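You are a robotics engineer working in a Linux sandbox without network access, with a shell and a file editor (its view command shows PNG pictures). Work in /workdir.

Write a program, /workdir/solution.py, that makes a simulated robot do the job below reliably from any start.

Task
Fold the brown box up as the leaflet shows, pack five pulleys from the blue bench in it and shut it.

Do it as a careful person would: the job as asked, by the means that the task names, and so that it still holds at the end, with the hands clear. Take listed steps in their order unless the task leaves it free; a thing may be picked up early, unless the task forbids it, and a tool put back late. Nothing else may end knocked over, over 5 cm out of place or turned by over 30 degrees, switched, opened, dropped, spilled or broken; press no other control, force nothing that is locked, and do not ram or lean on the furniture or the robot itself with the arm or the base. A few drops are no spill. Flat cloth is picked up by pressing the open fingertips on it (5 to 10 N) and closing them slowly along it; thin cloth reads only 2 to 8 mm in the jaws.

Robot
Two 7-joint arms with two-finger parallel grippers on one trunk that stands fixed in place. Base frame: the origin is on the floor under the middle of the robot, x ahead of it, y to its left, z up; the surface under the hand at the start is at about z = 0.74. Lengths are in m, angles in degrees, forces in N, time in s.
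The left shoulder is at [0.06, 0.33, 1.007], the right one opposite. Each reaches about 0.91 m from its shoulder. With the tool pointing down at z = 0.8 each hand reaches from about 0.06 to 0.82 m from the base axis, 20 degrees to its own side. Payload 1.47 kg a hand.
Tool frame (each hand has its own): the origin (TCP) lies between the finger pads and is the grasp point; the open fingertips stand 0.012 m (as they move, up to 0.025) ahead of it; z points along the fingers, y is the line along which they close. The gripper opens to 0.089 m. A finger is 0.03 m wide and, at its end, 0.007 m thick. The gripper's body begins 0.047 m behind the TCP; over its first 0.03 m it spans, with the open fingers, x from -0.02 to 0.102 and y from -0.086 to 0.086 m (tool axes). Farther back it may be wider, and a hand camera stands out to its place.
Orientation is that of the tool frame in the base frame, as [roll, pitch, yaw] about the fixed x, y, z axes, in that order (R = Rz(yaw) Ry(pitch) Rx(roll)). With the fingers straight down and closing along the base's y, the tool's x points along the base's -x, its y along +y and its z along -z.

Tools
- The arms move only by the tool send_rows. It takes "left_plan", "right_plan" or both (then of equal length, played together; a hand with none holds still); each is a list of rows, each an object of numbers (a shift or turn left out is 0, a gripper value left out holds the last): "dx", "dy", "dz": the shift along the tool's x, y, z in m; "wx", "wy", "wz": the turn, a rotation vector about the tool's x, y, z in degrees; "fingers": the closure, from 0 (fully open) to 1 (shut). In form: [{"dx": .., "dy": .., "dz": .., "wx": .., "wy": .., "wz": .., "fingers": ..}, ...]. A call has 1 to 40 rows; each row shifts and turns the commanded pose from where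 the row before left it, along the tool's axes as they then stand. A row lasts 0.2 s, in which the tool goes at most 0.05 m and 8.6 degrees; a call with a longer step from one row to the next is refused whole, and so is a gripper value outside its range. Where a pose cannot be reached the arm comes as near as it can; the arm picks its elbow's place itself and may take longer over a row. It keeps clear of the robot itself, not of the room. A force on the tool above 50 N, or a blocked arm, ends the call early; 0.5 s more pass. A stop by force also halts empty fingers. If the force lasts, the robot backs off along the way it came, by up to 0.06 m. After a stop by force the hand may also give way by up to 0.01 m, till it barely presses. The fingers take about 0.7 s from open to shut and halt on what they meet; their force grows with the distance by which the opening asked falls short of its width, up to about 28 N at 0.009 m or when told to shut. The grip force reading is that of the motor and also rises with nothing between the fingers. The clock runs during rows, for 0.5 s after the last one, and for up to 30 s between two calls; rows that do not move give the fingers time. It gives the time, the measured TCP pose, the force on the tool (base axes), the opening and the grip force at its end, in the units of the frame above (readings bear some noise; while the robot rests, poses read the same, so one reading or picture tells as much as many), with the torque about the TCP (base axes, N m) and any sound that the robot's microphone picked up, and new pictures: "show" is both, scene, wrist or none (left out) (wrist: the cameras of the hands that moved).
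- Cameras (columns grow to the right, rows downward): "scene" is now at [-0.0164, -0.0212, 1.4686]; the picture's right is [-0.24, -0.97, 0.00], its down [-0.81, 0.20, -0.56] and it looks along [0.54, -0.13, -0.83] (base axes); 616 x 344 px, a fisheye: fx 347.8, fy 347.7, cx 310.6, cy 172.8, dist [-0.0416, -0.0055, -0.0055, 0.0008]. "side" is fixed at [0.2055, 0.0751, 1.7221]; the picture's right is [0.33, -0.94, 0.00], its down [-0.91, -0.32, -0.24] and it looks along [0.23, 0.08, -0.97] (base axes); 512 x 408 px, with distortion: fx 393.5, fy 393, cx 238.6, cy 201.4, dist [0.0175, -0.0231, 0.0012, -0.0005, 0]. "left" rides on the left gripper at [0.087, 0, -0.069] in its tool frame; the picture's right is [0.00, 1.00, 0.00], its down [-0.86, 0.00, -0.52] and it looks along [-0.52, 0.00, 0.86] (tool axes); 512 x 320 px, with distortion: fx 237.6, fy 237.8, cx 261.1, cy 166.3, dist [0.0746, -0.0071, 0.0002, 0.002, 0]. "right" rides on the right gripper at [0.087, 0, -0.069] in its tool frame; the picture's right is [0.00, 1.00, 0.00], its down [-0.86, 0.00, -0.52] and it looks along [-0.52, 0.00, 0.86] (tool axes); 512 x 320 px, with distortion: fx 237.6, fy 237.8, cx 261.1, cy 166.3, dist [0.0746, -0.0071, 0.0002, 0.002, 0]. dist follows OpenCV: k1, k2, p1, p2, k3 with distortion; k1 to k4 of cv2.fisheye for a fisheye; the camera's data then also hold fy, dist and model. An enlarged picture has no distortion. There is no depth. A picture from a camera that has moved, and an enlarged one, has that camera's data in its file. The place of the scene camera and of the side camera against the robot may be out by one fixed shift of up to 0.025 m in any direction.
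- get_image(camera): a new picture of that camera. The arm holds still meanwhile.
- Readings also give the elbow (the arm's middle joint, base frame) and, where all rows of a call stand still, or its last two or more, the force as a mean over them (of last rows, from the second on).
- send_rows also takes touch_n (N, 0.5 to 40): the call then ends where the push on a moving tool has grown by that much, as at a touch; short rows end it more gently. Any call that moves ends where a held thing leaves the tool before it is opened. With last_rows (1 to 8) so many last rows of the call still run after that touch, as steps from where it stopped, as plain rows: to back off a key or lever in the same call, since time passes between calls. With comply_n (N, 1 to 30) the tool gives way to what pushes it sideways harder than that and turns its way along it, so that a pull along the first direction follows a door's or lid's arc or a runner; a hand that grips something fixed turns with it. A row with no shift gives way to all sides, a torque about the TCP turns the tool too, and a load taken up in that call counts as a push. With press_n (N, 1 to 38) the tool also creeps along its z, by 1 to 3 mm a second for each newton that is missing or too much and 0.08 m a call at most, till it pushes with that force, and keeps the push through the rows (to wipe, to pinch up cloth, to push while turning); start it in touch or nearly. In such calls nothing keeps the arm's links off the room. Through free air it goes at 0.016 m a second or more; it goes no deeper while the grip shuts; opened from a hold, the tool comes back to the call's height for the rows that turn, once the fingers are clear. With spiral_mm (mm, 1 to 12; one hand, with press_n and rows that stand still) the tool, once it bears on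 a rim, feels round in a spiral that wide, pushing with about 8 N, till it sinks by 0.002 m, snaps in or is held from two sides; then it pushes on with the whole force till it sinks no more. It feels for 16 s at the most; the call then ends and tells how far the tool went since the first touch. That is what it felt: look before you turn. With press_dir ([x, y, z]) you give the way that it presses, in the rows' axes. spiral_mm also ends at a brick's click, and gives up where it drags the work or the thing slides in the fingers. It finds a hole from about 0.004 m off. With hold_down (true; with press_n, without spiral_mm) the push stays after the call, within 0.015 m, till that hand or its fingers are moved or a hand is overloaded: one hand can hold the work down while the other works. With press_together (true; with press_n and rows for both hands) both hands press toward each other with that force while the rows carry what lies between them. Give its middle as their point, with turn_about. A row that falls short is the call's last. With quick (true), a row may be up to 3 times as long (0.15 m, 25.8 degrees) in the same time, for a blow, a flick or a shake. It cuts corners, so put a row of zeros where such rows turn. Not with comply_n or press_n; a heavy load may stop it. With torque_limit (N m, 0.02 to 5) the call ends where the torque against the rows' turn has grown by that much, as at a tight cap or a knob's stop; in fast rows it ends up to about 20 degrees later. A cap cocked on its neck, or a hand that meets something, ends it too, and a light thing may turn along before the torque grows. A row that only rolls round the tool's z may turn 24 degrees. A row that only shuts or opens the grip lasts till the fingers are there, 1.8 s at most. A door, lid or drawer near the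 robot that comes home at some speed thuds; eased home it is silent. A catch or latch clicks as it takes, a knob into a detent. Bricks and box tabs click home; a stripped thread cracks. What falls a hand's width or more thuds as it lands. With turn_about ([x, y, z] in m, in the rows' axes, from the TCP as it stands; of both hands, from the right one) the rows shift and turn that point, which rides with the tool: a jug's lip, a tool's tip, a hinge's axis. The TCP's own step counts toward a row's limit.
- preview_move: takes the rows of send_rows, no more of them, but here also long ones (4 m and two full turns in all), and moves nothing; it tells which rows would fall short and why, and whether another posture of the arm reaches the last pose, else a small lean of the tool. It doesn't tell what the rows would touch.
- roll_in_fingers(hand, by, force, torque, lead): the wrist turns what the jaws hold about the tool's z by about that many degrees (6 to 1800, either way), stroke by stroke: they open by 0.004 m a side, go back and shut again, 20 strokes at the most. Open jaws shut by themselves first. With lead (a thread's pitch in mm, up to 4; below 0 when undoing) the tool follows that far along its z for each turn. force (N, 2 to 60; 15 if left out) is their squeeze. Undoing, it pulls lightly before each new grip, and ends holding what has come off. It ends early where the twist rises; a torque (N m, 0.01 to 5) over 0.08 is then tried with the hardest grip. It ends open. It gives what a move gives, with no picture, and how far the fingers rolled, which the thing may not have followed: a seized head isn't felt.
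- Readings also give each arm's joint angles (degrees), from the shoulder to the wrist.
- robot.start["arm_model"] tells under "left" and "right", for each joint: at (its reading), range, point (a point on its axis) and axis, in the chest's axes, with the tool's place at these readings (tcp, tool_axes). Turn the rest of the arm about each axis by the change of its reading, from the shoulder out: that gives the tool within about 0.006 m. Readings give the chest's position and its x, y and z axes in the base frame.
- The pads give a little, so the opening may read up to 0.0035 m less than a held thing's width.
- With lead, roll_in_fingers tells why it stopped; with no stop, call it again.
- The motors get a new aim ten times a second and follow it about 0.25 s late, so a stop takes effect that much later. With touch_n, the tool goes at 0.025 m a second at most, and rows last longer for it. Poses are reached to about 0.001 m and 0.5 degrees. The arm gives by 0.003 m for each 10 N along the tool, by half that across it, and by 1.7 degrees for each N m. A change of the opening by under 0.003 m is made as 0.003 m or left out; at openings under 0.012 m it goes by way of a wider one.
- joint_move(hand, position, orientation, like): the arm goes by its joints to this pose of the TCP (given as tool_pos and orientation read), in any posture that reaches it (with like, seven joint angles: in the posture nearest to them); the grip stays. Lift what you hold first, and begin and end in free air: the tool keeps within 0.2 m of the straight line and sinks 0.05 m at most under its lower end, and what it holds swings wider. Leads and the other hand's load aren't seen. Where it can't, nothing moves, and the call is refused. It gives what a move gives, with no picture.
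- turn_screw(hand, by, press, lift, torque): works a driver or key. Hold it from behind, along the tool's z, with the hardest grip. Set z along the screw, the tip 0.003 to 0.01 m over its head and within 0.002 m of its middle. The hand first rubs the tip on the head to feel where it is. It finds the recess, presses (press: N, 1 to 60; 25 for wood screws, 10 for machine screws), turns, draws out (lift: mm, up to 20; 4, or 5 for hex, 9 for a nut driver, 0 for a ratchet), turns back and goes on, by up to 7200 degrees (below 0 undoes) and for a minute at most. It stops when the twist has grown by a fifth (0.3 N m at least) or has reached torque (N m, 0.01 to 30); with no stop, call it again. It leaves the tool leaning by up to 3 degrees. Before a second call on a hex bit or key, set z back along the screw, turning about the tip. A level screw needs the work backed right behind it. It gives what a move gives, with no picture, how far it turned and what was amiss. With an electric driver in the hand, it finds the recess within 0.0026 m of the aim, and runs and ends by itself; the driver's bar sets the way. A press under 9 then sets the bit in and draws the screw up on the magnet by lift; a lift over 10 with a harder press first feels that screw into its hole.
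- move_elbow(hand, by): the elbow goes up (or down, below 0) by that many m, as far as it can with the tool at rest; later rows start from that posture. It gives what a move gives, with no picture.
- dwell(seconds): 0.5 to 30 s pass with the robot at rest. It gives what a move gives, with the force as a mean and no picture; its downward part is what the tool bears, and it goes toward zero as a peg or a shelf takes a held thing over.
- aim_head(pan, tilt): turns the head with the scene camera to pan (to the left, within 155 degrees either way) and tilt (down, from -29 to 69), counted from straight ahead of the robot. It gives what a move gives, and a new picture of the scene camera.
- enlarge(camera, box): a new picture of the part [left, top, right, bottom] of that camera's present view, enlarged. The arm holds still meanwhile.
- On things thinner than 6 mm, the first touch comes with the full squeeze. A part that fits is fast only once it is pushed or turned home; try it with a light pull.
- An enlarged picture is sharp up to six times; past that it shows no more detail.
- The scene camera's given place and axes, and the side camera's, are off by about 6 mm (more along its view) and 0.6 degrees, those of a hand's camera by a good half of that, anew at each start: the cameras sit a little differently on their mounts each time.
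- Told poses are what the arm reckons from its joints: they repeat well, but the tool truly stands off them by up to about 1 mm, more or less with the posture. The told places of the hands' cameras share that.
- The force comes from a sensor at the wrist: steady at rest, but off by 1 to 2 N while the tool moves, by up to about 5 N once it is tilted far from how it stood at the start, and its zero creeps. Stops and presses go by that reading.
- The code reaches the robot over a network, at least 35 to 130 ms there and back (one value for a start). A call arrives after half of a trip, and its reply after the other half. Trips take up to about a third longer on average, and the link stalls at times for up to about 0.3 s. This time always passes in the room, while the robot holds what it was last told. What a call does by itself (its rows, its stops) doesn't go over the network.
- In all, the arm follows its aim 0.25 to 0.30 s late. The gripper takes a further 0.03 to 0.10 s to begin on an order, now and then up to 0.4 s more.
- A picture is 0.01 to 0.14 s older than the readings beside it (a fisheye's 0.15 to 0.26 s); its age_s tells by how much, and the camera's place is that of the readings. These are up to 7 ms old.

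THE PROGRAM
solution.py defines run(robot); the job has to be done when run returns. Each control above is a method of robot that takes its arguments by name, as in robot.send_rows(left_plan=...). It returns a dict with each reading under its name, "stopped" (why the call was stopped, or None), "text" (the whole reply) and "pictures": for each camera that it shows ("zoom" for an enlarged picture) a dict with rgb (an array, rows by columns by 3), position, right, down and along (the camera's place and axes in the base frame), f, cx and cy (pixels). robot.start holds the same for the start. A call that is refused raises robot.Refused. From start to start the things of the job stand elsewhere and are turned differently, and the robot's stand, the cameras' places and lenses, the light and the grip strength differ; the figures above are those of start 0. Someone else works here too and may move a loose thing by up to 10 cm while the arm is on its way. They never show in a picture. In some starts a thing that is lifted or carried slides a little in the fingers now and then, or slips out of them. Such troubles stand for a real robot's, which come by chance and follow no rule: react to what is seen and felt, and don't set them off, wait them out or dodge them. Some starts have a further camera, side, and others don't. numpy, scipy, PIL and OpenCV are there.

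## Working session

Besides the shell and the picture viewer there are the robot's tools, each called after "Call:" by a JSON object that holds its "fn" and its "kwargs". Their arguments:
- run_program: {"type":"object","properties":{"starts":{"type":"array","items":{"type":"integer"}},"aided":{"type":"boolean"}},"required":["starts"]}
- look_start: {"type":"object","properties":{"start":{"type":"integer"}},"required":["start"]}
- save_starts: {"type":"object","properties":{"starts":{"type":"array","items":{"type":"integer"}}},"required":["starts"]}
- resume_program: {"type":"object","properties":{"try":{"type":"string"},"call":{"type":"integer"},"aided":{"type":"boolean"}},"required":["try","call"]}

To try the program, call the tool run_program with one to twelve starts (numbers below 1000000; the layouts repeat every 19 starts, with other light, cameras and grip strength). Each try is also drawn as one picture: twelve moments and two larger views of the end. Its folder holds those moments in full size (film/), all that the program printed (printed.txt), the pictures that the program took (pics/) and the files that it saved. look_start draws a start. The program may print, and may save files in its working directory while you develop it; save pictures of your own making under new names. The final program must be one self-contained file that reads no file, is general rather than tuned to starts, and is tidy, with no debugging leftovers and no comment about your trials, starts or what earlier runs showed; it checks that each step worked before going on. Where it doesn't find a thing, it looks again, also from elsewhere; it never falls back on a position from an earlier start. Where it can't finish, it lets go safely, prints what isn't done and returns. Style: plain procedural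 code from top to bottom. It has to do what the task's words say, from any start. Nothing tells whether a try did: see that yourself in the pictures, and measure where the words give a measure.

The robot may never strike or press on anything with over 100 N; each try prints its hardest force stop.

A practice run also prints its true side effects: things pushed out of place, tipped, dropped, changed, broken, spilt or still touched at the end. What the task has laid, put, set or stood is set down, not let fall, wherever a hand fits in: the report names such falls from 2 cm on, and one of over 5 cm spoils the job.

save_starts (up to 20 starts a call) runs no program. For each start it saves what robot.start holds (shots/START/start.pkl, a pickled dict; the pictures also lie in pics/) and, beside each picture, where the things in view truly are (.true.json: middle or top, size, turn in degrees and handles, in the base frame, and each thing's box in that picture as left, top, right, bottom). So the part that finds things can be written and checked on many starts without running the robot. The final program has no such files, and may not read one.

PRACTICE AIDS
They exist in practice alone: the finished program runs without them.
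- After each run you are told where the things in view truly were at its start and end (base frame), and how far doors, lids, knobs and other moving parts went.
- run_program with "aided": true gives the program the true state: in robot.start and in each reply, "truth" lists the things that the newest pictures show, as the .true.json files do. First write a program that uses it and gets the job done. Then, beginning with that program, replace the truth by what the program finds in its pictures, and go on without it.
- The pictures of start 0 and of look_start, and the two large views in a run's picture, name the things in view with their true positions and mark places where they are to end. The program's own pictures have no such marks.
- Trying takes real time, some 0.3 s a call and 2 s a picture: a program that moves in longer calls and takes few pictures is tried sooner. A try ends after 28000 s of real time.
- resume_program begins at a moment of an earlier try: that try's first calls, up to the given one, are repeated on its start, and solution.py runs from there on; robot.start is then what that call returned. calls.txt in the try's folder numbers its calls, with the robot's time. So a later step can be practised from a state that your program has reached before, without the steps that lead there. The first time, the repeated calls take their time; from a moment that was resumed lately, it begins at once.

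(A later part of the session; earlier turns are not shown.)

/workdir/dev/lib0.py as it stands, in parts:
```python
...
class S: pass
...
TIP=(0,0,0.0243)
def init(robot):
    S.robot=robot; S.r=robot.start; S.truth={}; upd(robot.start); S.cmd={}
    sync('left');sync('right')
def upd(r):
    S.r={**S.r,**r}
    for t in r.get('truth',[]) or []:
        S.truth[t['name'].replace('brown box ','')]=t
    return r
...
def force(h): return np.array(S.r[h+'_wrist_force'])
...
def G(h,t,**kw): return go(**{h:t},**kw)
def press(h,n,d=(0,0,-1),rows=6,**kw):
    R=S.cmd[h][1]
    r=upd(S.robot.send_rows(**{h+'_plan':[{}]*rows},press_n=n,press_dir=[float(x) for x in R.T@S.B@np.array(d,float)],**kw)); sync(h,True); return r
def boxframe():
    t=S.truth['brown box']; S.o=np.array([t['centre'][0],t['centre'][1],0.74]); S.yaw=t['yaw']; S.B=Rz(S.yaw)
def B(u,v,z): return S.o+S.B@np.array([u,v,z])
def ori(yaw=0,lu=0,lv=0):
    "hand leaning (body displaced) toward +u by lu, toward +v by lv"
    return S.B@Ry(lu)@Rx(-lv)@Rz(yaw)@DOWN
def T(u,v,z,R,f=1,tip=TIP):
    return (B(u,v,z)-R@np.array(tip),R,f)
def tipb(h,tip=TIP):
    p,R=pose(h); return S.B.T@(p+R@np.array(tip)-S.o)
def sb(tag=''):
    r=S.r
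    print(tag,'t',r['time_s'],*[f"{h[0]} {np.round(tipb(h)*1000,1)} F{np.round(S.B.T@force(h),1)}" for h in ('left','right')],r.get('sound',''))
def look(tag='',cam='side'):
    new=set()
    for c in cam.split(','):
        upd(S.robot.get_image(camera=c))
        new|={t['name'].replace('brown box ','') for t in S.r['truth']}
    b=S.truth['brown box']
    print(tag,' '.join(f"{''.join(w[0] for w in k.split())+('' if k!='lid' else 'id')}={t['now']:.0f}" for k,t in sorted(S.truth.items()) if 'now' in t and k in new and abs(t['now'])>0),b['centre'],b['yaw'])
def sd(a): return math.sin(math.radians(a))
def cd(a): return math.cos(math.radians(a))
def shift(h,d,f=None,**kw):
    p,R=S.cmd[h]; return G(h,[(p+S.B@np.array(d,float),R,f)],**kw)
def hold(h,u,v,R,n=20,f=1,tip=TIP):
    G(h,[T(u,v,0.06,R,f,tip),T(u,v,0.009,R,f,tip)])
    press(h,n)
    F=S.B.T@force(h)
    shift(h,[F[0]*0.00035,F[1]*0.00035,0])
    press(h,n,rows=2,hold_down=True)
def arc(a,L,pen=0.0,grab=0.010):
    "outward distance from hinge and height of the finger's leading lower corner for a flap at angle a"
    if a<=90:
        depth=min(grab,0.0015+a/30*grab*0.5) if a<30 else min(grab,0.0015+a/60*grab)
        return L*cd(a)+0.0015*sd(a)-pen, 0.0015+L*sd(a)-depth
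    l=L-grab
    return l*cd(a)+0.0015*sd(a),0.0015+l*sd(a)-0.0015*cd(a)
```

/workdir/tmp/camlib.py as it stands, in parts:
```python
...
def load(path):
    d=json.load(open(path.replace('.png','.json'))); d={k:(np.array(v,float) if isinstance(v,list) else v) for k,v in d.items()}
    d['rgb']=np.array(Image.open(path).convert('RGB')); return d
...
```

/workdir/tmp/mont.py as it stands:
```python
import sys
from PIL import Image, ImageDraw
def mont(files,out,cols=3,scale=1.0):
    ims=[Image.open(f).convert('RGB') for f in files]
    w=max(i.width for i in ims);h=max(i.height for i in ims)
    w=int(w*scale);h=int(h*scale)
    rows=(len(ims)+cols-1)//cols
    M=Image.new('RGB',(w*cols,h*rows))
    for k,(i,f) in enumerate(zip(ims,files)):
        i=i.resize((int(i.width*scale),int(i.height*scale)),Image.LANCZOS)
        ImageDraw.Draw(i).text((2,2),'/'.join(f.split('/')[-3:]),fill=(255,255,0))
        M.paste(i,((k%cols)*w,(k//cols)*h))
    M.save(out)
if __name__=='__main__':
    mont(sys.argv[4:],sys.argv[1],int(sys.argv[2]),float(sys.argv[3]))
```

Call:
{"fn": "run_program", "kwargs": {"starts": [0], "aided": true}}

```text
start 0: the program ran to its end; ended at 73 s after 54 calls; force stops 0; side effects: parts box is still touched; picture: runs/012_start0/film.png
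truly, at the start (base frame, m): brown box middle [0.485, 0.201, 0.741], turned 1.0 degrees; pulley middle [0.38, -0.144, 0.749], turned -88.0 degrees; brown box inside top [0.485, 0.203, 0.743], turned 1.0 degrees; pulley middle [0.361, -0.007, 0.749], turned -87.0 degrees; pulley middle [0.502, -0.148, 0.749], turned -13.0 degrees; pulley middle [0.45, -0.025, 0.749], turned -40.0 degrees; pulley middle [0.542, -0.063, 0.749], turned 5.0 degrees; brown box left side middle [0.369, 0.2, 0.741], turned to 0.0 degrees (shut 90.0, open 0.0); brown box inner wall middle [0.487, 0.026, 0.741], turned to 0.0 degrees (shut 90.0, open 0.0); brown box left front ear middle [0.371, 0.077, 0.741], turned to -0.0 degrees (shut 90.0, open 0.0); brown box front wall middle [0.486, 0.081, 0.741], turned to -0.0 degrees (shut 90.0, open 0.0); brown box left back ear middle [0.368, 0.32, 0.741], turned to 0.0 degrees (shut 90.0, open 0.0); brown box back wall middle [0.483, 0.322, 0.741], turned to -0.0 degrees (shut 90.0, open 0.0); brown box wall top middle [0.487, 0.053, 0.741], turned to -0.0 degrees (shut 90.0, open 0.0); brown box right side middle [0.601, 0.203, 0.741], turned to 0.0 degrees (shut 90.0, open 0.0); brown box right front ear middle [0.602, 0.08, 0.741], turned to -0.0 degrees (shut 90.0, open 0.0)
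truly, at the end (base frame, m): brown box middle [0.493, 0.202, 0.741], turned 2.0 degrees; pulley middle [0.38, -0.144, 0.749], turned -88.0 degrees; brown box inside top [0.493, 0.204, 0.743], turned 2.0 degrees; pulley middle [0.361, -0.007, 0.749], turned -87.0 degrees; pulley middle [0.502, -0.148, 0.749], turned -13.0 degrees; pulley middle [0.45, -0.025, 0.749], turned -40.0 degrees; pulley middle [0.542, -0.063, 0.749], turned 5.0 degrees; brown box back wall middle [0.488, 0.323, 0.741], turned to 0.0 degrees (shut 90.0, open 0.0); brown box left side middle [0.377, 0.198, 0.741], turned to 0.0 degrees (shut 90.0, open 0.0); brown box left front ear middle [0.383, 0.075, 0.742], turned to 0.0 degrees (shut 90.0, open 0.0); brown box left back ear middle [0.373, 0.318, 0.742], turned to 0.0 degrees (shut 90.0, open 0.0); brown box right back ear middle [0.603, 0.327, 0.742], turned to 0.0 degrees (shut 90.0, open 0.0); brown box right side middle [0.608, 0.207, 0.742], turned to 0.0 degrees (shut 90.0, open 0.0); brown box front wall middle [0.498, 0.082, 0.742], turned to 0.0 degrees (shut 90.0, open 0.0); brown box lid middle [0.483, 0.439, 0.741], turned to -0.0 degrees (shut 90.0, open 0.0); brown box wall top middle [0.499, 0.054, 0.742], turned to -0.0 degrees (shut 90.0, open 0.0)
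truly, parts that move: brown box left side turns from 90 (shut) to 0 (open) degrees: 0 at the start, 0 to 8.9 on the way, 0 at the end; brown box inner wall turns from 90 (shut) to 0 (open) degrees: 0 at the start, 0 to 0 on the way, -0 at the end; brown box left front ear turns from 90 (shut) to 0 (open) degrees: -0 at the start, -0 to -0 on the way, 0 at the end; brown box front wall turns from 90 (shut) to 0 (open) degrees: -0 at the start, -0 to -0 on the way, 0 at the end; brown box left back ear turns from 90 (shut) to 0 (open) degrees: 0 at the start, 0 to 0 on the way, 0 at the end; brown box back wall turns from 90 (shut) to 0 (open) degrees: -0 at the start, -0 to -0 on the way, 0 at the end; brown box wall top turns from 90 (shut) to 0 (open) degrees: -0 at the start, -0 to -0 on the way, -0 at the end; brown box right side turns from 90 (shut) to 0 (open) degrees: 0 at the start, 0 to 0 on the way, 0 at the end
hold t 24.0 l [ 0.3 58.8  6.2] F[-5.7  0.1 28.3] r [ -93.  -399.7  236.7] F[-0.1  0.3 -0.2] 
drag t 32.0 l [ 0.7 58.8  6.2] F[-4.4  0.2 27.4] r [-56.6 -59.3   2.8] F[-3.1 -0.7  5.9] 
drag t 33.5 l [ 0.8 58.8  6.2] F[-4.2  0.2 27.2] r [-52.8 -58.3   2.7] F[-3.2 -0.1  5.9] 
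drag t 34.9 l [ 0.9 58.8  6.2] F[-3.8  0.1 27.5] r [-48.2 -58.1   2.6] F[-3.3 -0.   6. ] 
drag t 36.3 l [ 0.7 58.7  6.3] F[-3.9  0.3 27.1] r [-45.5 -58.3   2.6] F[-3.5  0.5  6.1] 
table [-148.6  -52.3    1.1] [ 0.2  0.1 -0.2] edge [-137.1  -50.     1.1] [-6.6 -1.9  2.5] 
0 [-136.8  -50.     1. ] [-6.5 -2.5  0.3] 
1 [-135.6  -50.7    1.4] [-7.2 -2.6 -0.3] 
2 [-135.2  -50.5    2.9] [-6.5 -2.  -1. ] 
3 [-134.7  -50.7    3.8] [-7.1 -1.9 -1.4] 
4 [-133.7  -51.     4.9] [-7.2 -1.7 -1.8] 
5 [-133.2  -51.     6.2] [-7.9 -3.2 -1.9] 
6 [-132.7  -51.3    7.5] [-7.9 -3.2 -2.1] 
7 [-132.1  -51.5    8.6] [-7.9 -3.1 -2.5] 
 ls=9 [0.49, 0.202, 0.741] 2.0
released  [0.491, 0.202, 0.741] 2.0
table [-146.3  -50.5    1.7] [ 0.2  0.1 -0.2] edge [-132.2  -50.     1.7] [-6.7 -2.3  2.6] 
0 [-132.1  -50.1    1.7] [-6.3 -1.4  0.8] 
1 [-131.9  -50.1    2.2] [-7.6 -2.3 -0.7] 
2 [-131.3  -50.5    3.2] [-8.5 -2.4 -1.1] 
3 [-131.   -50.6    4.2] [-8.6 -2.1 -0.8] 
4 [-130.6  -50.8    5.9] [-8.8 -2.3 -0.7] 
5 [-130.3  -50.9    6.7] [-9.3 -3.7 -1.6] 
6 [-129.   -51.1    7.9] [-9.5 -3.2 -1.9] 
7 [-128.6  -51.3    9.1] [-9.  -3.1 -2.1] 
 ls=9 [0.493, 0.202, 0.741] 2.0
released  [0.493, 0.202, 0.741] 2.0
```

```bash
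cd /workdir; d=$(ls -d runs/* | tail -1); python3 tmp/mont.py tmp/m.png 3 1 $d/pics/*zoom.png
```

```text
(no output)
```

View /workdir/tmp/m.png

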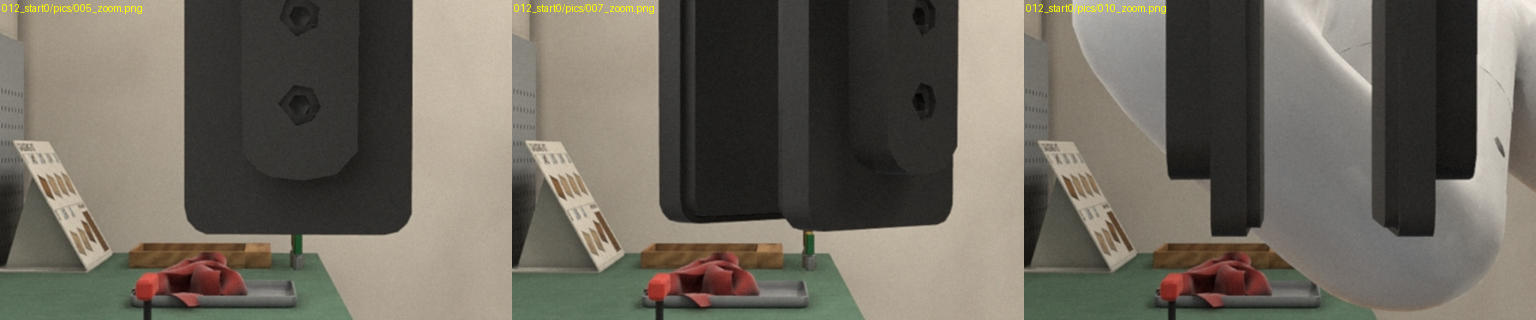

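```bash
cd /workdir
cat > dev/e2.py <<'E'
def run(robot):
    init(robot); boxframe()
    RL=ori(90,0,15)
    hold('left',0,0.04,RL,33);sb('hold')
    h='right'
    RR=ori(-90,-4);f=0;V=-0.06
    tip=(0,0.0444*(1 if (S.B.T@RR@[0,1,0])[0]<0 else -1),0.0115)
    def rep(a):
        t=tipb(h,tip);F=S.B.T@force(h); print(a,np.round(t*1000,1),np.round(F,1),end=' ')
    G(h,[T(-0.15,V,0.06,RR,f,tip)]*3+[T(-0.15,V,0.008,RR,f,tip)])
    G(h,[T(-0.15,V,-0.004,RR,f,tip)],step=0.002,touch_n=2);rep('table')
    G(h,[T(-0.136,V,tipb(h,tip)[2],RR,f,tip)],step=0.005)
    N=11
    press(h,N,(1,0,0));rep('edge');print()
    uh=tipb(h,tip)[0]+0.049
    for i in range(7):
        t=tipb(h,tip);a=np.degrees(np.arctan2(t[2]-0.0015,uh-t[0]))+4
        shift(h,0.007*np.array([sd(a),0,cd(a)]),step=0.002,press_n=N,press_dir=list(RR.T@S.B@[cd(a),0,-sd(a)]));rep(round(a));look()
    shift(h,[-0.01,0,0.0],step=0.002);shift(h,[-0.02,0,0]);look('released')
    if S.truth['left side']['now']<5: return
    RR,f,tip=ori(0),1,(-0.015,0,0.0243)
    G(h,[T(-0.16,V,0.09,S.cmd[h][1],0),T(-0.16,V,0.09,RR,f,tip),T(-0.16,V,0.001,RR,f,tip)])
    def P(a,pen=0):
        r,z=arc(a,0.049,pen); return T(uh-r,V,z,RR,f,tip)
    a0=30
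    G(h,[P(30)])
    for amax in (75,90,120,150,175):
        for a in list(range(a0+15,amax,15))+[amax]:
            G(h,[P(a-7),P(a)]);rep(a);print()
        look('held')
        if S.truth['left side']['now']<20: return
        G(h,[P(a) for a in range(amax-10,15,-10)]);look('released')
        if amax in (90,150): upd(robot.dwell(seconds=20));look('later')
        a0=amax-30
        G(h,[P(a) for a in range(20,a0+1,10)] or [P(20)])
E
cat dev/lib0.py dev/e2.py > solution.py
```

```text
(no output)
```

Call:
{"fn": "run_program", "kwargs": {"starts": [0], "aided": true}}

```text
start 0: the program ran to its end; ended at 30 s after 25 calls; force stops 0; side effects: parts box is still touched; parts box left side is still touched; picture: runs/013_start0/film.png
truly, at the start (base frame, m): brown box middle [0.485, 0.201, 0.741], turned 1.0 degrees; pulley middle [0.38, -0.144, 0.749], turned -88.0 degrees; brown box inside top [0.485, 0.203, 0.743], turned 1.0 degrees; pulley middle [0.361, -0.007, 0.749], turned -87.0 degrees; pulley middle [0.502, -0.148, 0.749], turned -13.0 degrees; pulley middle [0.45, -0.025, 0.749], turned -40.0 degrees; pulley middle [0.542, -0.063, 0.749], turned 5.0 degrees; brown box left side middle [0.369, 0.2, 0.741], turned to 0.0 degrees (shut 90.0, open 0.0); brown box inner wall middle [0.487, 0.026, 0.741], turned to 0.0 degrees (shut 90.0, open 0.0); brown box left front ear middle [0.371, 0.077, 0.741], turned to -0.0 degrees (shut 90.0, open 0.0); brown box front wall middle [0.486, 0.081, 0.741], turned to -0.0 degrees (shut 90.0, open 0.0); brown box left back ear middle [0.368, 0.32, 0.741], turned to 0.0 degrees (shut 90.0, open 0.0); brown box back wall middle [0.483, 0.322, 0.741], turned to -0.0 degrees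 (shut 90.0, open 0.0); brown box wall top middle [0.487, 0.053, 0.741], turned to -0.0 degrees (shut 90.0, open 0.0); brown box right side middle [0.601, 0.203, 0.741], turned to 0.0 degrees (shut 90.0, open 0.0); brown box right front ear middle [0.602, 0.08, 0.741], turned to -0.0 degrees (shut 90.0, open 0.0)
truly, at the end (base frame, m): brown box middle [0.492, 0.203, 0.741], turned 2.0 degrees; pulley middle [0.38, -0.144, 0.749], turned -88.0 degrees; brown box inside top [0.492, 0.204, 0.743], turned 2.0 degrees; pulley middle [0.361, -0.007, 0.749], turned -87.0 degrees; pulley middle [0.502, -0.148, 0.749], turned -13.0 degrees; pulley middle [0.45, -0.025, 0.749], turned -40.0 degrees; pulley middle [0.542, -0.063, 0.749], turned 5.0 degrees; brown box left side middle [0.376, 0.198, 0.741], turned to -0.0 degrees (shut 90.0, open 0.0); brown box back wall middle [0.487, 0.323, 0.742], turned to 0.0 degrees (shut 90.0, open 0.0); brown box left front ear middle [0.381, 0.076, 0.742], turned to 0.0 degrees (shut 90.0, open 0.0); brown box front wall middle [0.496, 0.082, 0.742], turned to 0.0 degrees (shut 90.0, open 0.0); brown box wall top middle [0.497, 0.055, 0.742], turned to -0.0 degrees (shut 90.0, open 0.0); brown box right side middle [0.607, 0.207, 0.742], turned to 0.0 degrees (shut 90.0, open 0.0); brown box inner wall middle [0.498, 0.028, 0.742], turned to -0.0 degrees (shut 90.0, open 0.0); brown box left back ear middle [0.372, 0.318, 0.742], turned to 0.0 degrees (shut 90.0, open 0.0); brown box right back ear middle [0.603, 0.327, 0.742], turned to 0.0 degrees (shut 90.0, open 0.0)
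truly, parts that move: brown box left side turns from 90 (shut) to 0 (open) degrees: 0 at the start, 0 to 10.4 on the way, -0 at the end; brown box inner wall turns from 90 (shut) to 0 (open) degrees: 0 at the start, 0 to 0 on the way, -0 at the end; brown box left front ear turns from 90 (shut) to 0 (open) degrees: -0 at the start, -0 to -0 on the way, 0 at the end; brown box front wall turns from 90 (shut) to 0 (open) degrees: -0 at the start, -0 to -0 on the way, 0 at the end; brown box left back ear turns from 90 (shut) to 0 (open) degrees: 0 at the start, 0 to 0 on the way, 0 at the end; brown box back wall turns from 90 (shut) to 0 (open) degrees: -0 at the start, -0 to -0 on the way, 0 at the end; brown box wall top turns from 90 (shut) to 0 (open) degrees: -0 at the start, -0 to -0 on the way, -0 at the end; brown box right side turns from 90 (shut) to 0 (open) degrees: 0 at the start, 0 to 0 on the way, 0 at the end
hold t 7.2 l [ 1.1 40.6  6.1] F[-7.2 -0.3 35. ] r [ -44.8 -322.8  233.3] F[ 0.1 -0.  -0.1] 
table [-150.8  -60.5    1. ] [0.  0.1 0. ] edge [-136.4  -60.2    0.8] [-9.7 -3.5  4.3] 
3 [-133.6  -60.8    4. ] [-8.5 -2.9 -0.9]  ls=4 [0.489, 0.202, 0.741] 2.0
7 [-130.8  -61.7   10.2] [-9.3 -2.6 -2.3]  ls=10 [0.491, 0.202, 0.741] 2.0
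15 [-115.9  -60.2   19.6] [ 0.3  0.1 -0.1]   [0.492, 0.203, 0.741] 2.0
36 [-96.4 -59.5  13.4] [ 0.1  0.2 -0.2]   [0.492, 0.203, 0.741] 2.0
57 [-88.9 -58.4  10.7] [-7.  -2.7  4.2]   [0.492, 0.203, 0.741] 2.0
84 [-83.9 -56.1   8.1] [-12.4  -4.8   8. ]   [0.492, 0.203, 0.741] 2.0
122 [-82.3 -56.6   3.5] [-15.5 -11.6  21.7]   [0.492, 0.203, 0.741] 2.0
OFF right 0.0093 4.1 [53.8, 38.9, -1.1, 100.0, -4.0, 37.9, -34.8] ["right joints allow a turn about the tool's z of: [240.0, -170.0]"]
released  [0.492, 0.203, 0.741] 2.0
```

```bash
cd /workdir; cat > dev/e2.py <<'E'
def run(robot):
    init(robot); boxframe()
    RL=ori(90,0,20)
    hold('left',0,0.03,RL,30);sb('hold')
    h='right'
    RR=ori(0,0,0);f=1;U=-0.113
    tip=(0,0.0065,0.0243)
    def rep(a):
        t=tipb(h,tip);F=S.B.T@force(h); print(a,np.round(t*1000,1),np.round(F,1),end=' ')
    G(h,[T(U,-0.157,0.08,RR,f,tip)]*3+[T(U,-0.157,0.008,RR,f,tip)])
    G(h,[T(U,-0.157,-0.004,RR,f,tip)],step=0.002,touch_n=2);rep('table')
    shift(h,[0,0.006,0.0002],step=0.005)
    N=6
    press(h,N,(0,1,0));rep('edge');print()
    vh=tipb(h,tip)[1]+0.06
    for i in range(5):
        t=tipb(h,tip);a=np.degrees(np.arctan2(t[2]-0.0015,vh-t[1]))+4
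        shift(h,0.008*np.array([0,sd(a),cd(a)]),step=0.002,press_n=N,press_dir=list(RR.T@S.B@[0,cd(a),-sd(a)]));rep(round(a));look()
        if np.linalg.norm(force(h))<2: break
    shift(h,[0,-0.01,0.0],step=0.002);shift(h,[0,-0.01,0]);look('released')
    if S.truth['left front ear']['now']<3: return
    G(h,[T(U,-0.156,0.03,RR,f,tip),T(U,-0.156,0.0005,RR,f,tip)])
    def P(a,pen=0):
        r,z=arc(a,0.06,pen); return T(U,vh-r,z,RR,f,tip)
    a0=30
    G(h,[P(20,0.004),P(30,0.003)]);rep(30);look()
    for amax in (60,90,120,150):
        for a in list(range(a0+15,amax,15))+[amax]:
            G(h,[P(a-7),P(a)]);rep(a);print()
        look('held')
        if S.truth['left front ear']['now']<20: return
        G(h,[P(a) for a in range(amax-10,15,-10)]);look('released')
        if amax in (90,150): upd(robot.dwell(seconds=20));look('later')
        a0=amax-30
        G(h,[P(a) for a in range(20,a0+1,10)] or [P(20)])
E
cat dev/lib0.py dev/e2.py > solution.py
```

```text
(no output)
```

Call:
{"fn": "run_program", "kwargs": {"starts": [0], "aided": true}}

```text
start 0: the program ran to its end; ended at 104 s after 58 calls; force stops 0; side effects: parts box is still touched; picture: runs/014_start0/film.png
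truly, at the start (base frame, m): brown box middle [0.485, 0.201, 0.741], turned 1.0 degrees; pulley middle [0.38, -0.144, 0.749], turned -88.0 degrees; brown box inside top [0.485, 0.203, 0.743], turned 1.0 degrees; pulley middle [0.361, -0.007, 0.749], turned -87.0 degrees; pulley middle [0.502, -0.148, 0.749], turned -13.0 degrees; pulley middle [0.45, -0.025, 0.749], turned -40.0 degrees; pulley middle [0.542, -0.063, 0.749], turned 5.0 degrees; brown box left side middle [0.369, 0.2, 0.741], turned to 0.0 degrees (shut 90.0, open 0.0); brown box inner wall middle [0.487, 0.026, 0.741], turned to 0.0 degrees (shut 90.0, open 0.0); brown box left front ear middle [0.371, 0.077, 0.741], turned to -0.0 degrees (shut 90.0, open 0.0); brown box front wall middle [0.486, 0.081, 0.741], turned to -0.0 degrees (shut 90.0, open 0.0); brown box left back ear middle [0.368, 0.32, 0.741], turned to 0.0 degrees (shut 90.0, open 0.0); brown box back wall middle [0.483, 0.322, 0.741], turned to -0.0 degrees (shut 90.0, open 0.0); brown box wall top middle [0.487, 0.053, 0.741], turned to -0.0 degrees (shut 90.0, open 0.0); brown box right side middle [0.601, 0.203, 0.741], turned to 0.0 degrees (shut 90.0, open 0.0); brown box right front ear middle [0.602, 0.08, 0.741], turned to -0.0 degrees (shut 90.0, open 0.0)
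truly, at the end (base frame, m): brown box middle [0.488, 0.204, 0.741], turned -1.0 degrees; pulley middle [0.38, -0.144, 0.749], turned -88.0 degrees; brown box inside top [0.488, 0.206, 0.743], turned -1.0 degrees; pulley middle [0.361, -0.007, 0.749], turned -87.0 degrees; pulley middle [0.502, -0.148, 0.749], turned -13.0 degrees; pulley middle [0.45, -0.025, 0.749], turned -40.0 degrees; pulley middle [0.542, -0.063, 0.749], turned 5.0 degrees; brown box left front ear middle [0.371, 0.085, 0.752], turned to 21.8 degrees (shut 90.0, open 0.0); brown box back wall middle [0.489, 0.325, 0.741], turned to 0.0 degrees (shut 90.0, open 0.0); brown box left side middle [0.372, 0.205, 0.742], turned to 0.0 degrees (shut 90.0, open 0.0); brown box right side middle [0.603, 0.203, 0.742], turned to 0.0 degrees (shut 90.0, open 0.0); brown box front wall middle [0.486, 0.083, 0.742], turned to 0.0 degrees (shut 90.0, open 0.0); brown box right back ear middle [0.605, 0.323, 0.742], turned to 0.0 degrees (shut 90.0, open 0.0); brown box left back ear middle [0.374, 0.326, 0.742], turned to 0.0 degrees (shut 90.0, open 0.0); brown box wall top middle [0.486, 0.056, 0.742], turned to -0.0 degrees (shut 90.0, open 0.0); brown box inner wall middle [0.486, 0.029, 0.742], turned to -0.0 degrees (shut 90.0, open 0.0)
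truly, parts that move: brown box left side turns from 90 (shut) to 0 (open) degrees: 0 at the start, 0 to 0 on the way, 0 at the end; brown box inner wall turns from 90 (shut) to 0 (open) degrees: 0 at the start, 0 to 0 on the way, -0 at the end; brown box left front ear turns from 90 (shut) to 0 (open) degrees: -0 at the start, -0 to 61.5 on the way, 21.8 at the end; brown box front wall turns from 90 (shut) to 0 (open) degrees: -0 at the start, -0 to -0 on the way, 0 at the end; brown box left back ear turns from 90 (shut) to 0 (open) degrees: 0 at the start, 0 to 0 on the way, 0 at the end; brown box back wall turns from 90 (shut) to 0 (open) degrees: -0 at the start, -0 to -0 on the way, 0 at the end; brown box wall top turns from 90 (shut) to 0 (open) degrees: -0 at the start, -0 to -0 on the way, -0 at the end; brown box right side turns from 90 (shut) to 0 (open) degrees: 0 at the start, 0 to 0 on the way, 0 at the end
hold t 7.2 l [ 1.  30.8  7.5] F[-5.5  0.1 29.8] r [ -44.7 -322.8  233.2] F[ 0.1 -0.   0. ] 
table [-113.5 -157.7    0. ] [ 0.1  0.1 -0.2] edge [-113.4 -151.4   -0.1] [ 0.2 -5.6  1.5] 
2 [-113.5 -150.8    7.3] [ 0.4 -5.3  0.3]  lfe=7 [0.486, 0.202, 0.741] 1.0
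10 [-113.4 -148.7   15.8] [ 0.3 -4.6  0.6]  lfe=16 [0.486, 0.202, 0.741] 1.0
18 [-113.4 -145.9   23.3] [ 0.  -5.1  1.4]  lfe=23 [0.486, 0.202, 0.741] 0.0
26 [-113.4 -141.5   31.1] [-0.5 -5.   2.2]  lfe=32 [0.486, 0.202, 0.741] 0.0
35 [-113.4 -136.5   37.8] [-0.6 -5.6  3.6]  lfe=40 [0.486, 0.202, 0.741] 0.0
released lfe=16 [0.486, 0.202, 0.741] 0.0
30 [-114.1 -144.3   24.6] [-3.  -8.   4.5]  lfe=32 [0.487, 0.205, 0.741] 0.0
45 [-113.8 -136.1   35.1] [-1.5 -4.3  3.3] 
60 [-113.5 -122.4   45.7] [-1.4 -3.7  5.6] 
held lfe=62 [0.487, 0.205, 0.741] 0.0
released lfe=25 [0.487, 0.205, 0.741] 0.0
45 [-113.9 -134.2   35.5] [ 0.2  0.1 -0.2] 
60 [-112.4 -122.    43.3] [ 0.1 -0.1  0.1] 
75 [-112.8 -107.2   49.5] [ 0.1  0.2 -0.3] 
90 [-113.1  -92.    51.5] [ 0.1  0.1 -0.1] 
held lfe=28 [0.487, 0.205, 0.741] 0.0
released lfe=22 [0.487, 0.205, 0.741] 0.0
later lfe=22 [0.487, 0.204, 0.741] -1.0
75 [-113.4 -107.2   49.2] [ 0.2  0.1 -0.1] 
90 [-113.5  -91.3   51.2] [ 0.2  0.2 -0.1] 
105 [-113.1  -77.9   51.2] [0.  0.2 0. ] 
120 [-113.8  -66.2   45.8] [0.  0.2 0. ] 
held lfe=22 [0.487, 0.204, 0.741] -1.0
released lfe=22 [0.488, 0.204, 0.741] -1.0
105 [-113.6  -78.4   51. ] [-0.1 -0.1 -0.1] 
120 [-113.5  -66.2   46. ] [ 0.2  0.1 -0.1] 
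135 [-113.8  -55.2   38.3] [-0.  -0.1  0. ] 
150 [-113.7  -47.    27.8] [0.1 0.1 0. ] 
held lfe=22 [0.488, 0.204, 0.741] -1.0
released lfe=22 [0.488, 0.204, 0.741] -1.0
later lfe=22 [0.488, 0.204, 0.741] -1.0
```

```bash
cd /workdir; cat > dev/e2.py <<'E'
def run(robot):
    init(robot); boxframe()
    RL=ori(90,0,15)
    hold('left',0,0.04,RL,33);sb('hold')
    h='right'
    RR=ori(-90,0);f=1;V=-0.06
    tip=(0,0.0065*(1 if (S.B.T@RR@[0,1,0])[0]>0 else -1),0.0243)
    def rep(a):
        t=tipb(h,tip);F=S.B.T@force(h); print(a,np.round(t*1000,1),np.round(F,1),end=' ')
    G(h,[T(-0.146,V,0.06,RR,f,tip)]*3+[T(-0.146,V,0.006,RR,f,tip)])
    G(h,[T(-0.146,V,-0.004,RR,f,tip)],step=0.002,touch_n=2);rep('table')
    shift(h,[0.012,0,0.0006],step=0.005)
    N=12
    press(h,N,(1,0,0),rows=3);rep('edge');print()
    uh=tipb(h,tip)[0]+0.049
    for i in range(6):
        t=tipb(h,tip);a=np.degrees(np.arctan2(t[2]-0.0,uh-t[0]))+4
        Fv=(S.B.T@force(h))[1]
        shift(h,0.008*np.array([sd(a),0,cd(a)])+[0,Fv*0.0005,0],step=0.004,press_n=N,press_dir=list(RR.T@S.B@[cd(a),0,-sd(a)]));rep(round(a));look()
        if np.linalg.norm(force(h))<2: break
    shift(h,[-0.03,0,0.003],step=0.005);look('released')
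    if S.truth['left side']['now']<5: return
    RR,f,tip=ori(0),1,(-0.015,0,0.0243)
    G(h,[T(-0.17,V,0.09,S.cmd[h][1],1),T(-0.17,V,0.09,RR,f,tip),T(-0.16,V,0.001,RR,f,tip)])
    uh=S.B.T@(np.array(S.truth['left side']['pivot'])-S.o);uh=uh[0]
    def P(a,pen=0):
        r,z=arc(a,0.049,pen,0.014); return T(uh-r,V,z,RR,f,tip)
    for amax in (75,90,120,150,175):
        a0=int(S.truth['left side']['now'])
        r,z=arc(a0,0.049);G(h,[T(uh-r-0.01,V,max(0.001,z-0.012),RR,f,tip),T(uh-r+0.001,V,max(0.001,z-0.012),RR,f,tip)])
        for a in list(range(a0+15,amax,15))+[amax]:
            G(h,[P(a-7,0.002),P(a,0.002)]);rep(a);print()
        look('held')
        G(h,[P(a,-0.006) for a in range(amax-10,40,-10)]);shift(h,[-0.03,0,0]);look('released')
        if amax in (90,150): upd(robot.dwell(seconds=20));look('later')
E
cat dev/lib0.py dev/e2.py > solution.py
```

```text
(no output)
```

Call:
{"fn": "run_program", "kwargs": {"starts": [0], "aided": true}}

```text
start 0: the program ran to its end; ended at 20 s after 12 calls; force stops 0; side effects: parts box is still touched; picture: runs/015_start0/film.png
truly, at the start (base frame, m): brown box middle [0.485, 0.201, 0.741], turned 1.0 degrees; pulley middle [0.38, -0.144, 0.749], turned -88.0 degrees; brown box inside top [0.485, 0.203, 0.743], turned 1.0 degrees; pulley middle [0.361, -0.007, 0.749], turned -87.0 degrees; pulley middle [0.502, -0.148, 0.749], turned -13.0 degrees; pulley middle [0.45, -0.025, 0.749], turned -40.0 degrees; pulley middle [0.542, -0.063, 0.749], turned 5.0 degrees; brown box left side middle [0.369, 0.2, 0.741], turned to 0.0 degrees (shut 90.0, open 0.0); brown box inner wall middle [0.487, 0.026, 0.741], turned to 0.0 degrees (shut 90.0, open 0.0); brown box left front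 ear middle [0.371, 0.077, 0.741], turned to -0.0 degrees (shut 90.0, open 0.0); brown box front wall middle [0.486, 0.081, 0.741], turned to -0.0 degrees (shut 90.0, open 0.0); brown box left back ear middle [0.368, 0.32, 0.741], turned to 0.0 degrees (shut 90.0, open 0.0); brown box back wall middle [0.483, 0.322, 0.741], turned to -0.0 degrees (shut 90.0, open 0.0); brown box wall top middle [0.487, 0.053, 0.741], turned to -0.0 degrees (shut 90.0, open 0.0); brown box right side middle [0.601, 0.203, 0.741], turned to 0.0 degrees (shut 90.0, open 0.0); brown box right front ear middle [0.602, 0.08, 0.741], turned to -0.0 degrees (shut 90.0, open 0.0)
truly, at the end (base frame, m): brown box middle [0.486, 0.201, 0.741], turned 1.0 degrees; pulley middle [0.38, -0.144, 0.749], turned -88.0 degrees; brown box inside top [0.486, 0.203, 0.743], turned 1.0 degrees; pulley middle [0.361, -0.007, 0.749], turned -87.0 degrees; pulley middle [0.502, -0.148, 0.749], turned -13.0 degrees; pulley middle [0.45, -0.025, 0.749], turned -40.0 degrees; pulley middle [0.542, -0.063, 0.749], turned 5.0 degrees; brown box left front ear middle [0.372, 0.078, 0.742], turned to 0.0 degrees (shut 90.0, open 0.0); brown box back wall middle [0.485, 0.322, 0.741], turned to 0.0 degrees (shut 90.0, open 0.0); brown box left side middle [0.371, 0.2, 0.741], turned to 0.0 degrees (shut 90.0, open 0.0); brown box right side middle [0.602, 0.203, 0.742], turned to 0.0 degrees (shut 90.0, open 0.0); brown box right back ear middle [0.6, 0.323, 0.742], turned to 0.0 degrees (shut 90.0, open 0.0); brown box left back ear middle [0.369, 0.32, 0.742], turned to 0.0 degrees (shut 90.0, open 0.0); brown box front wall middle [0.487, 0.081, 0.742], turned to -0.0 degrees (shut 90.0, open 0.0); brown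 box wall top middle [0.488, 0.053, 0.742], turned to -0.0 degrees (shut 90.0, open 0.0); brown box lid middle [0.484, 0.438, 0.741], turned to -0.0 degrees (shut 90.0, open 0.0)
truly, parts that move: brown box left side turns from 90 (shut) to 0 (open) degrees: 0 at the start, 0 to 0 on the way, 0 at the end; brown box inner wall turns from 90 (shut) to 0 (open) degrees: 0 at the start, 0 to 0 on the way, -0 at the end; brown box left front ear turns from 90 (shut) to 0 (open) degrees: -0 at the start, -0 to -0 on the way, 0 at the end; brown box front wall turns from 90 (shut) to 0 (open) degrees: -0 at the start, -0 to -0 on the way, -0 at the end; brown box left back ear turns from 90 (shut) to 0 (open) degrees: 0 at the start, 0 to 0 on the way, 0 at the end; brown box back wall turns from 90 (shut) to 0 (open) degrees: -0 at the start, -0 to -0 on the way, 0 at the end; brown box wall top turns from 90 (shut) to 0 (open) degrees: -0 at the start, -0 to -0 on the way, -0 at the end; brown box right side turns from 90 (shut) to 0 (open) degrees: 0 at the start, 0 to 0 on the way, 0 at the end
hold t 7.2 l [ 1.1 40.6  6.1] F[-7.2 -0.3 35. ] r [ -44.8 -322.8  233.3] F[ 0.1 -0.  -0.1] 
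table [-146.9  -59.8   -0.1] [ 0.1  0.1 -0.1] edge [-126.2  -58.9    2.5] [-3.1 -0.2  5.3] 
7 [-115.2  -60.4    6.9] [-0.1  0.2 -0.2]   [0.486, 0.201, 0.741] 1.0
released  [0.486, 0.201, 0.741] 1.0
```

```bash
cd /workdir; python3 - <<'E'
s=open('dev/e2.py').read()
s=s.replace("""    shift(h,[0.012,0,0.0006],step=0.005)
    N=12
""","""    press(h,2,rows=2);rep('down')
    for i in range(4):
        shift(h,[0.004,0,0.0],step=0.002);rep('in')
    N=11
""")
open('dev/e2.py','w').write(s)
E
cat dev/lib0.py dev/e2.py > solution.py
```

```text
(no output)
```

Call:
{"fn": "run_program", "kwargs": {"starts": [0], "aided": true}}

```text
start 0: the program ran to its end; ended at 25 s after 18 calls; force stops 0; side effects: parts box is still touched; picture: runs/016_start0/film.png
truly, at the start (base frame, m): brown box middle [0.485, 0.201, 0.741], turned 1.0 degrees; pulley middle [0.38, -0.144, 0.749], turned -88.0 degrees; brown box inside top [0.485, 0.203, 0.743], turned 1.0 degrees; pulley middle [0.361, -0.007, 0.749], turned -87.0 degrees; pulley middle [0.502, -0.148, 0.749], turned -13.0 degrees; pulley middle [0.45, -0.025, 0.749], turned -40.0 degrees; pulley middle [0.542, -0.063, 0.749], turned 5.0 degrees; brown box left side middle [0.369, 0.2, 0.741], turned to 0.0 degrees (shut 90.0, open 0.0); brown box inner wall middle [0.487, 0.026, 0.741], turned to 0.0 degrees (shut 90.0, open 0.0); brown box left front ear middle [0.371, 0.077, 0.741], turned to -0.0 degrees (shut 90.0, open 0.0); brown box front wall middle [0.486, 0.081, 0.741], turned to -0.0 degrees (shut 90.0, open 0.0); brown box left back ear middle [0.368, 0.32, 0.741], turned to 0.0 degrees (shut 90.0, open 0.0); brown box back wall middle [0.483, 0.322, 0.741], turned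 to -0.0 degrees (shut 90.0, open 0.0); brown box wall top middle [0.487, 0.053, 0.741], turned to -0.0 degrees (shut 90.0, open 0.0); brown box right side middle [0.601, 0.203, 0.741], turned to 0.0 degrees (shut 90.0, open 0.0); brown box right front ear middle [0.602, 0.08, 0.741], turned to -0.0 degrees (shut 90.0, open 0.0)
truly, at the end (base frame, m): brown box middle [0.489, 0.202, 0.741], turned 1.0 degrees; pulley middle [0.38, -0.144, 0.749], turned -88.0 degrees; brown box inside top [0.489, 0.203, 0.743], turned 1.0 degrees; pulley middle [0.361, -0.007, 0.749], turned -87.0 degrees; pulley middle [0.502, -0.148, 0.749], turned -13.0 degrees; pulley middle [0.45, -0.025, 0.749], turned -40.0 degrees; pulley middle [0.542, -0.063, 0.749], turned 5.0 degrees; brown box back wall middle [0.486, 0.322, 0.742], turned to 0.0 degrees (shut 90.0, open 0.0); brown box left side middle [0.373, 0.199, 0.742], turned to 0.6 degrees (shut 90.0, open 0.0); brown box left front ear middle [0.377, 0.076, 0.742], turned to 0.0 degrees (shut 90.0, open 0.0); brown box right side middle [0.605, 0.205, 0.742], turned to 0.0 degrees (shut 90.0, open 0.0); brown box left back ear middle [0.37, 0.319, 0.742], turned to 0.0 degrees (shut 90.0, open 0.0); brown box right back ear middle [0.601, 0.325, 0.742], turned to 0.0 degrees (shut 90.0, open 0.0); brown box front wall middle [0.492, 0.081, 0.742], turned to 0.0 degrees (shut 90.0, open 0.0); brown box wall top middle [0.493, 0.053, 0.742], turned to -0.0 degrees (shut 90.0, open 0.0); brown box lid middle [0.483, 0.438, 0.742], turned to -0.0 degrees (shut 90.0, open 0.0)
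truly, parts that move: brown box left side turns from 90 (shut) to 0 (open) degrees: 0 at the start, 0 to 4.4 on the way, 0.6 at the end; brown box inner wall turns from 90 (shut) to 0 (open) degrees: 0 at the start, 0 to 0 on the way, -0 at the end; brown box left front ear turns from 90 (shut) to 0 (open) degrees: -0 at the start, -0 to -0 on the way, 0 at the end; brown box front wall turns from 90 (shut) to 0 (open) degrees: -0 at the start, -0 to -0 on the way, 0 at the end; brown box left back ear turns from 90 (shut) to 0 (open) degrees: 0 at the start, 0 to 0 on the way, 0 at the end; brown box back wall turns from 90 (shut) to 0 (open) degrees: -0 at the start, -0 to -0 on the way, 0 at the end; brown box wall top turns from 90 (shut) to 0 (open) degrees: -0 at the start, -0 to -0 on the way, -0 at the end; brown box right side turns from 90 (shut) to 0 (open) degrees: 0 at the start, 0 to 0 on the way, 0 at the end
hold t 7.1 l [ 1.  41.   6.1] F[-6.8 -0.1 35.3] r [ -45.  -322.8  233.2] F[ 0.3 -0.   0. ] 
table [-146.8  -60.8    0. ] [0.1 0.1 0. ] down [-146.1  -60.1   -0.1] [-0.1 -0.8  3.2] in [-143.   -59.4   -0.1] [-2.   0.4  3.1] in [-138.8  -59.6   -0.2] [-2.4 -0.5  3.6] in [-138.2  -59.7   -0.2] [-6.8 -2.6  5.8] in [-137.4  -59.6   -0.3] [-11.8  -4.5   8.3] edge [-137.2  -59.6   -0.3] [-10.4  -3.    7.1] 
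4 [-134.3  -60.9    3.8] [-5.9  0.9 -1.4]  ls=4 [0.489, 0.202, 0.741] 1.0
9 [-122.2  -61.6   12.9] [ 0.   0.2 -0.2]  ls=1 [0.489, 0.202, 0.741] 2.0
released ls=1 [0.489, 0.202, 0.741] 1.0
```

```bash
cd /workdir; cat > dev/e2.py <<'E'
def run(robot):
    init(robot); boxframe()
    RL=ori(90,0,15)
    hold('left',0,0.0,RL,33);sb('hold')
    h='right'
    RR=ori(-90,-4);f=0;V=-0.122
    tip=(0,0.0444*(1 if (S.B.T@RR@[0,1,0])[0]<0 else -1),0.0115)
    def rep(a):
        t=tipb(h,tip);F=S.B.T@force(h); print(a,np.round(t*1000,1),np.round(F,1),end=' ')
    G(h,[T(-0.144,V,0.06,RR,f,tip)]*3+[T(-0.144,V,0.006,RR,f,tip)])
    G(h,[T(-0.144,V,-0.004,RR,f,tip)],step=0.002,touch_n=2);rep('table')
    shift(h,[0.010,0,0],step=0.002)
    N=8
    press(h,N,(1,0,0),rows=3);rep('edge');print()
    uh=tipb(h,tip)[0]+0.0465
    for i in range(7):
        a=max(0,i-3)*12
        shift(h,0.007*np.array([sd(a),0,cd(a)]),step=0.002,press_n=N,press_dir=list(RR.T@S.B@[cd(a),0,-sd(a)]));rep(round(a));look()
        if np.linalg.norm(force(h))<2 or S.truth['left side']['now']>45: break
    shift(h,[-0.04,0,0.003],step=0.005);look('released')
    if S.truth['left side']['now']<5: return
    RR,f,tip=ori(0),1,(-0.015,0,0.0243);V=-0.065
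    G(h,[T(-0.17,V,0.09,S.cmd[h][1],0),T(-0.17,V,0.09,RR,f,tip),T(-0.16,V,0.001,RR,f,tip)])
    uh=S.B.T@(np.array(S.truth['left side']['pivot'])-S.o);uh=uh[0]
    def P(a,pen=0):
        r,z=arc(a,0.049,pen,0.014); return T(uh-r,V,z,RR,f,tip)
    for amax in (75,90,120,150,175):
        a0=int(S.truth['left side']['now'])
        r,z=arc(a0,0.049);G(h,[T(uh-r-0.01,V,max(0.001,z-0.012),RR,f,tip),T(uh-r+0.004,V,max(0.001,z-0.012),RR,f,tip)])
        for a in list(range(a0+15,amax,15))+[amax]:
            G(h,[P(a-7,0.004),P(a,0.004)]);rep(a);print()
        look('held')
        G(h,[P(a,-0.006) for a in range(amax-10,40,-10)]);shift(h,[-0.03,0,0]);look('released')
        if amax in (90,150): upd(robot.dwell(seconds=20));look('later')
E
cat dev/lib0.py dev/e2.py > solution.py
```

```text
(no output)
```

Call:
{"fn": "run_program", "kwargs": {"starts": [0], "aided": true}}

```text
start 0: the program ran to its end; ended at 25 s after 18 calls; force stops 0; side effects: parts box is still touched; picture: runs/017_start0/film.png
truly, at the start (base frame, m): brown box middle [0.485, 0.201, 0.741], turned 1.0 degrees; pulley middle [0.38, -0.144, 0.749], turned -88.0 degrees; brown box inside top [0.485, 0.203, 0.743], turned 1.0 degrees; pulley middle [0.361, -0.007, 0.749], turned -87.0 degrees; pulley middle [0.502, -0.148, 0.749], turned -13.0 degrees; pulley middle [0.45, -0.025, 0.749], turned -40.0 degrees; pulley middle [0.542, -0.063, 0.749], turned 5.0 degrees; brown box left side middle [0.369, 0.2, 0.741], turned to 0.0 degrees (shut 90.0, open 0.0); brown box inner wall middle [0.487, 0.026, 0.741], turned to 0.0 degrees (shut 90.0, open 0.0); brown box left front ear middle [0.371, 0.077, 0.741], turned to -0.0 degrees (shut 90.0, open 0.0); brown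 box front wall middle [0.486, 0.081, 0.741], turned to -0.0 degrees (shut 90.0, open 0.0); brown box left back ear middle [0.368, 0.32, 0.741], turned to 0.0 degrees (shut 90.0, open 0.0); brown box back wall middle [0.483, 0.322, 0.741], turned to -0.0 degrees (shut 90.0, open 0.0); brown box wall top middle [0.487, 0.053, 0.741], turned to -0.0 degrees (shut 90.0, open 0.0); brown box right side middle [0.601, 0.203, 0.741], turned to 0.0 degrees (shut 90.0, open 0.0); brown box right front ear middle [0.602, 0.08, 0.741], turned to -0.0 degrees (shut 90.0, open 0.0)
truly, at the end (base frame, m): brown box middle [0.489, 0.201, 0.741], turned 2.0 degrees; pulley middle [0.38, -0.144, 0.749], turned -88.0 degrees; brown box inside top [0.489, 0.203, 0.743], turned 2.0 degrees; pulley middle [0.361, -0.007, 0.749], turned -87.0 degrees; pulley middle [0.502, -0.148, 0.749], turned -13.0 degrees; pulley middle [0.45, -0.025, 0.749], turned -40.0 degrees; pulley middle [0.542, -0.063, 0.749], turned 5.0 degrees; brown box left front ear middle [0.377, 0.075, 0.744], turned to 5.0 degrees (shut 90.0, open 0.0); brown box back wall middle [0.485, 0.322, 0.741], turned to 0.0 degrees (shut 90.0, open 0.0); brown box left side middle [0.373, 0.198, 0.741], turned to 0.0 degrees (shut 90.0, open 0.0); brown box right side middle [0.605, 0.205, 0.742], turned to 0.0 degrees (shut 90.0, open 0.0); brown box front wall middle [0.493, 0.08, 0.742], turned to 0.0 degrees (shut 90.0, open 0.0); brown box wall top middle [0.494, 0.053, 0.742], turned to -0.0 degrees (shut 90.0, open 0.0); brown box inner wall middle [0.494, 0.026, 0.742], turned to -0.0 degrees (shut 90.0, open 0.0); brown box left back ear middle [0.37, 0.318, 0.742], turned to 0.0 degrees (shut 90.0, open 0.0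); brown box right back ear middle [0.601, 0.325, 0.742], turned to 0.0 degrees (shut 90.0, open 0.0)
truly, parts that move: brown box left side turns from 90 (shut) to 0 (open) degrees: 0 at the start, 0 to 7.9 on the way, 0 at the end; brown box inner wall turns from 90 (shut) to 0 (open) degrees: 0 at the start, 0 to 0 on the way, -0 at the end; brown box left front ear turns from 90 (shut) to 0 (open) degrees: -0 at the start, -0 to 18.3 on the way, 5 at the end; brown box front wall turns from 90 (shut) to 0 (open) degrees: -0 at the start, -0 to -0 on the way, 0 at the end; brown box left back ear turns from 90 (shut) to 0 (open) degrees: 0 at the start, 0 to 0 on the way, 0 at the end; brown box back wall turns from 90 (shut) to 0 (open) degrees: -0 at the start, -0 to -0 on the way, 0 at the end; brown box wall top turns from 90 (shut) to 0 (open) degrees: -0 at the start, -0 to -0 on the way, -0 at the end; brown box right side turns from 90 (shut) to 0 (open) degrees: 0 at the start, 0 to 0 on the way, 0 at the end
hold t 7.2 l [1.4 0.6 6.3] F[-4.8  0.4 33. ] r [ -44.8 -322.7  233.2] F[ 0.1 -0.   0. ] 
table [-145.1 -122.1    1. ] [ 0.2  0.2 -0.1] edge [-135.9 -121.9    1.2] [-7.1 -0.9  2.2] 
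0 [-134.1 -122.5    5.9] [-5.6  0.4 -1. ]  lfe=2 ls=5 [0.487, 0.201, 0.741] 1.0
0 [-132.2 -122.1   13.4] [-5.7  0.6 -1. ]  lfe=12 ls=6 [0.488, 0.201, 0.741] 1.0
0 [-129.5 -121.4   19.9] [-5.5  1.3 -1.3]  lfe=18 ls=8 [0.489, 0.201, 0.741] 2.0
0 [-122.5 -122.1   29. ] [ 0.   0.3 -0.1]  lfe=5 [0.489, 0.201, 0.741] 2.0
released lfe=5 [0.489, 0.201, 0.741] 2.0
```

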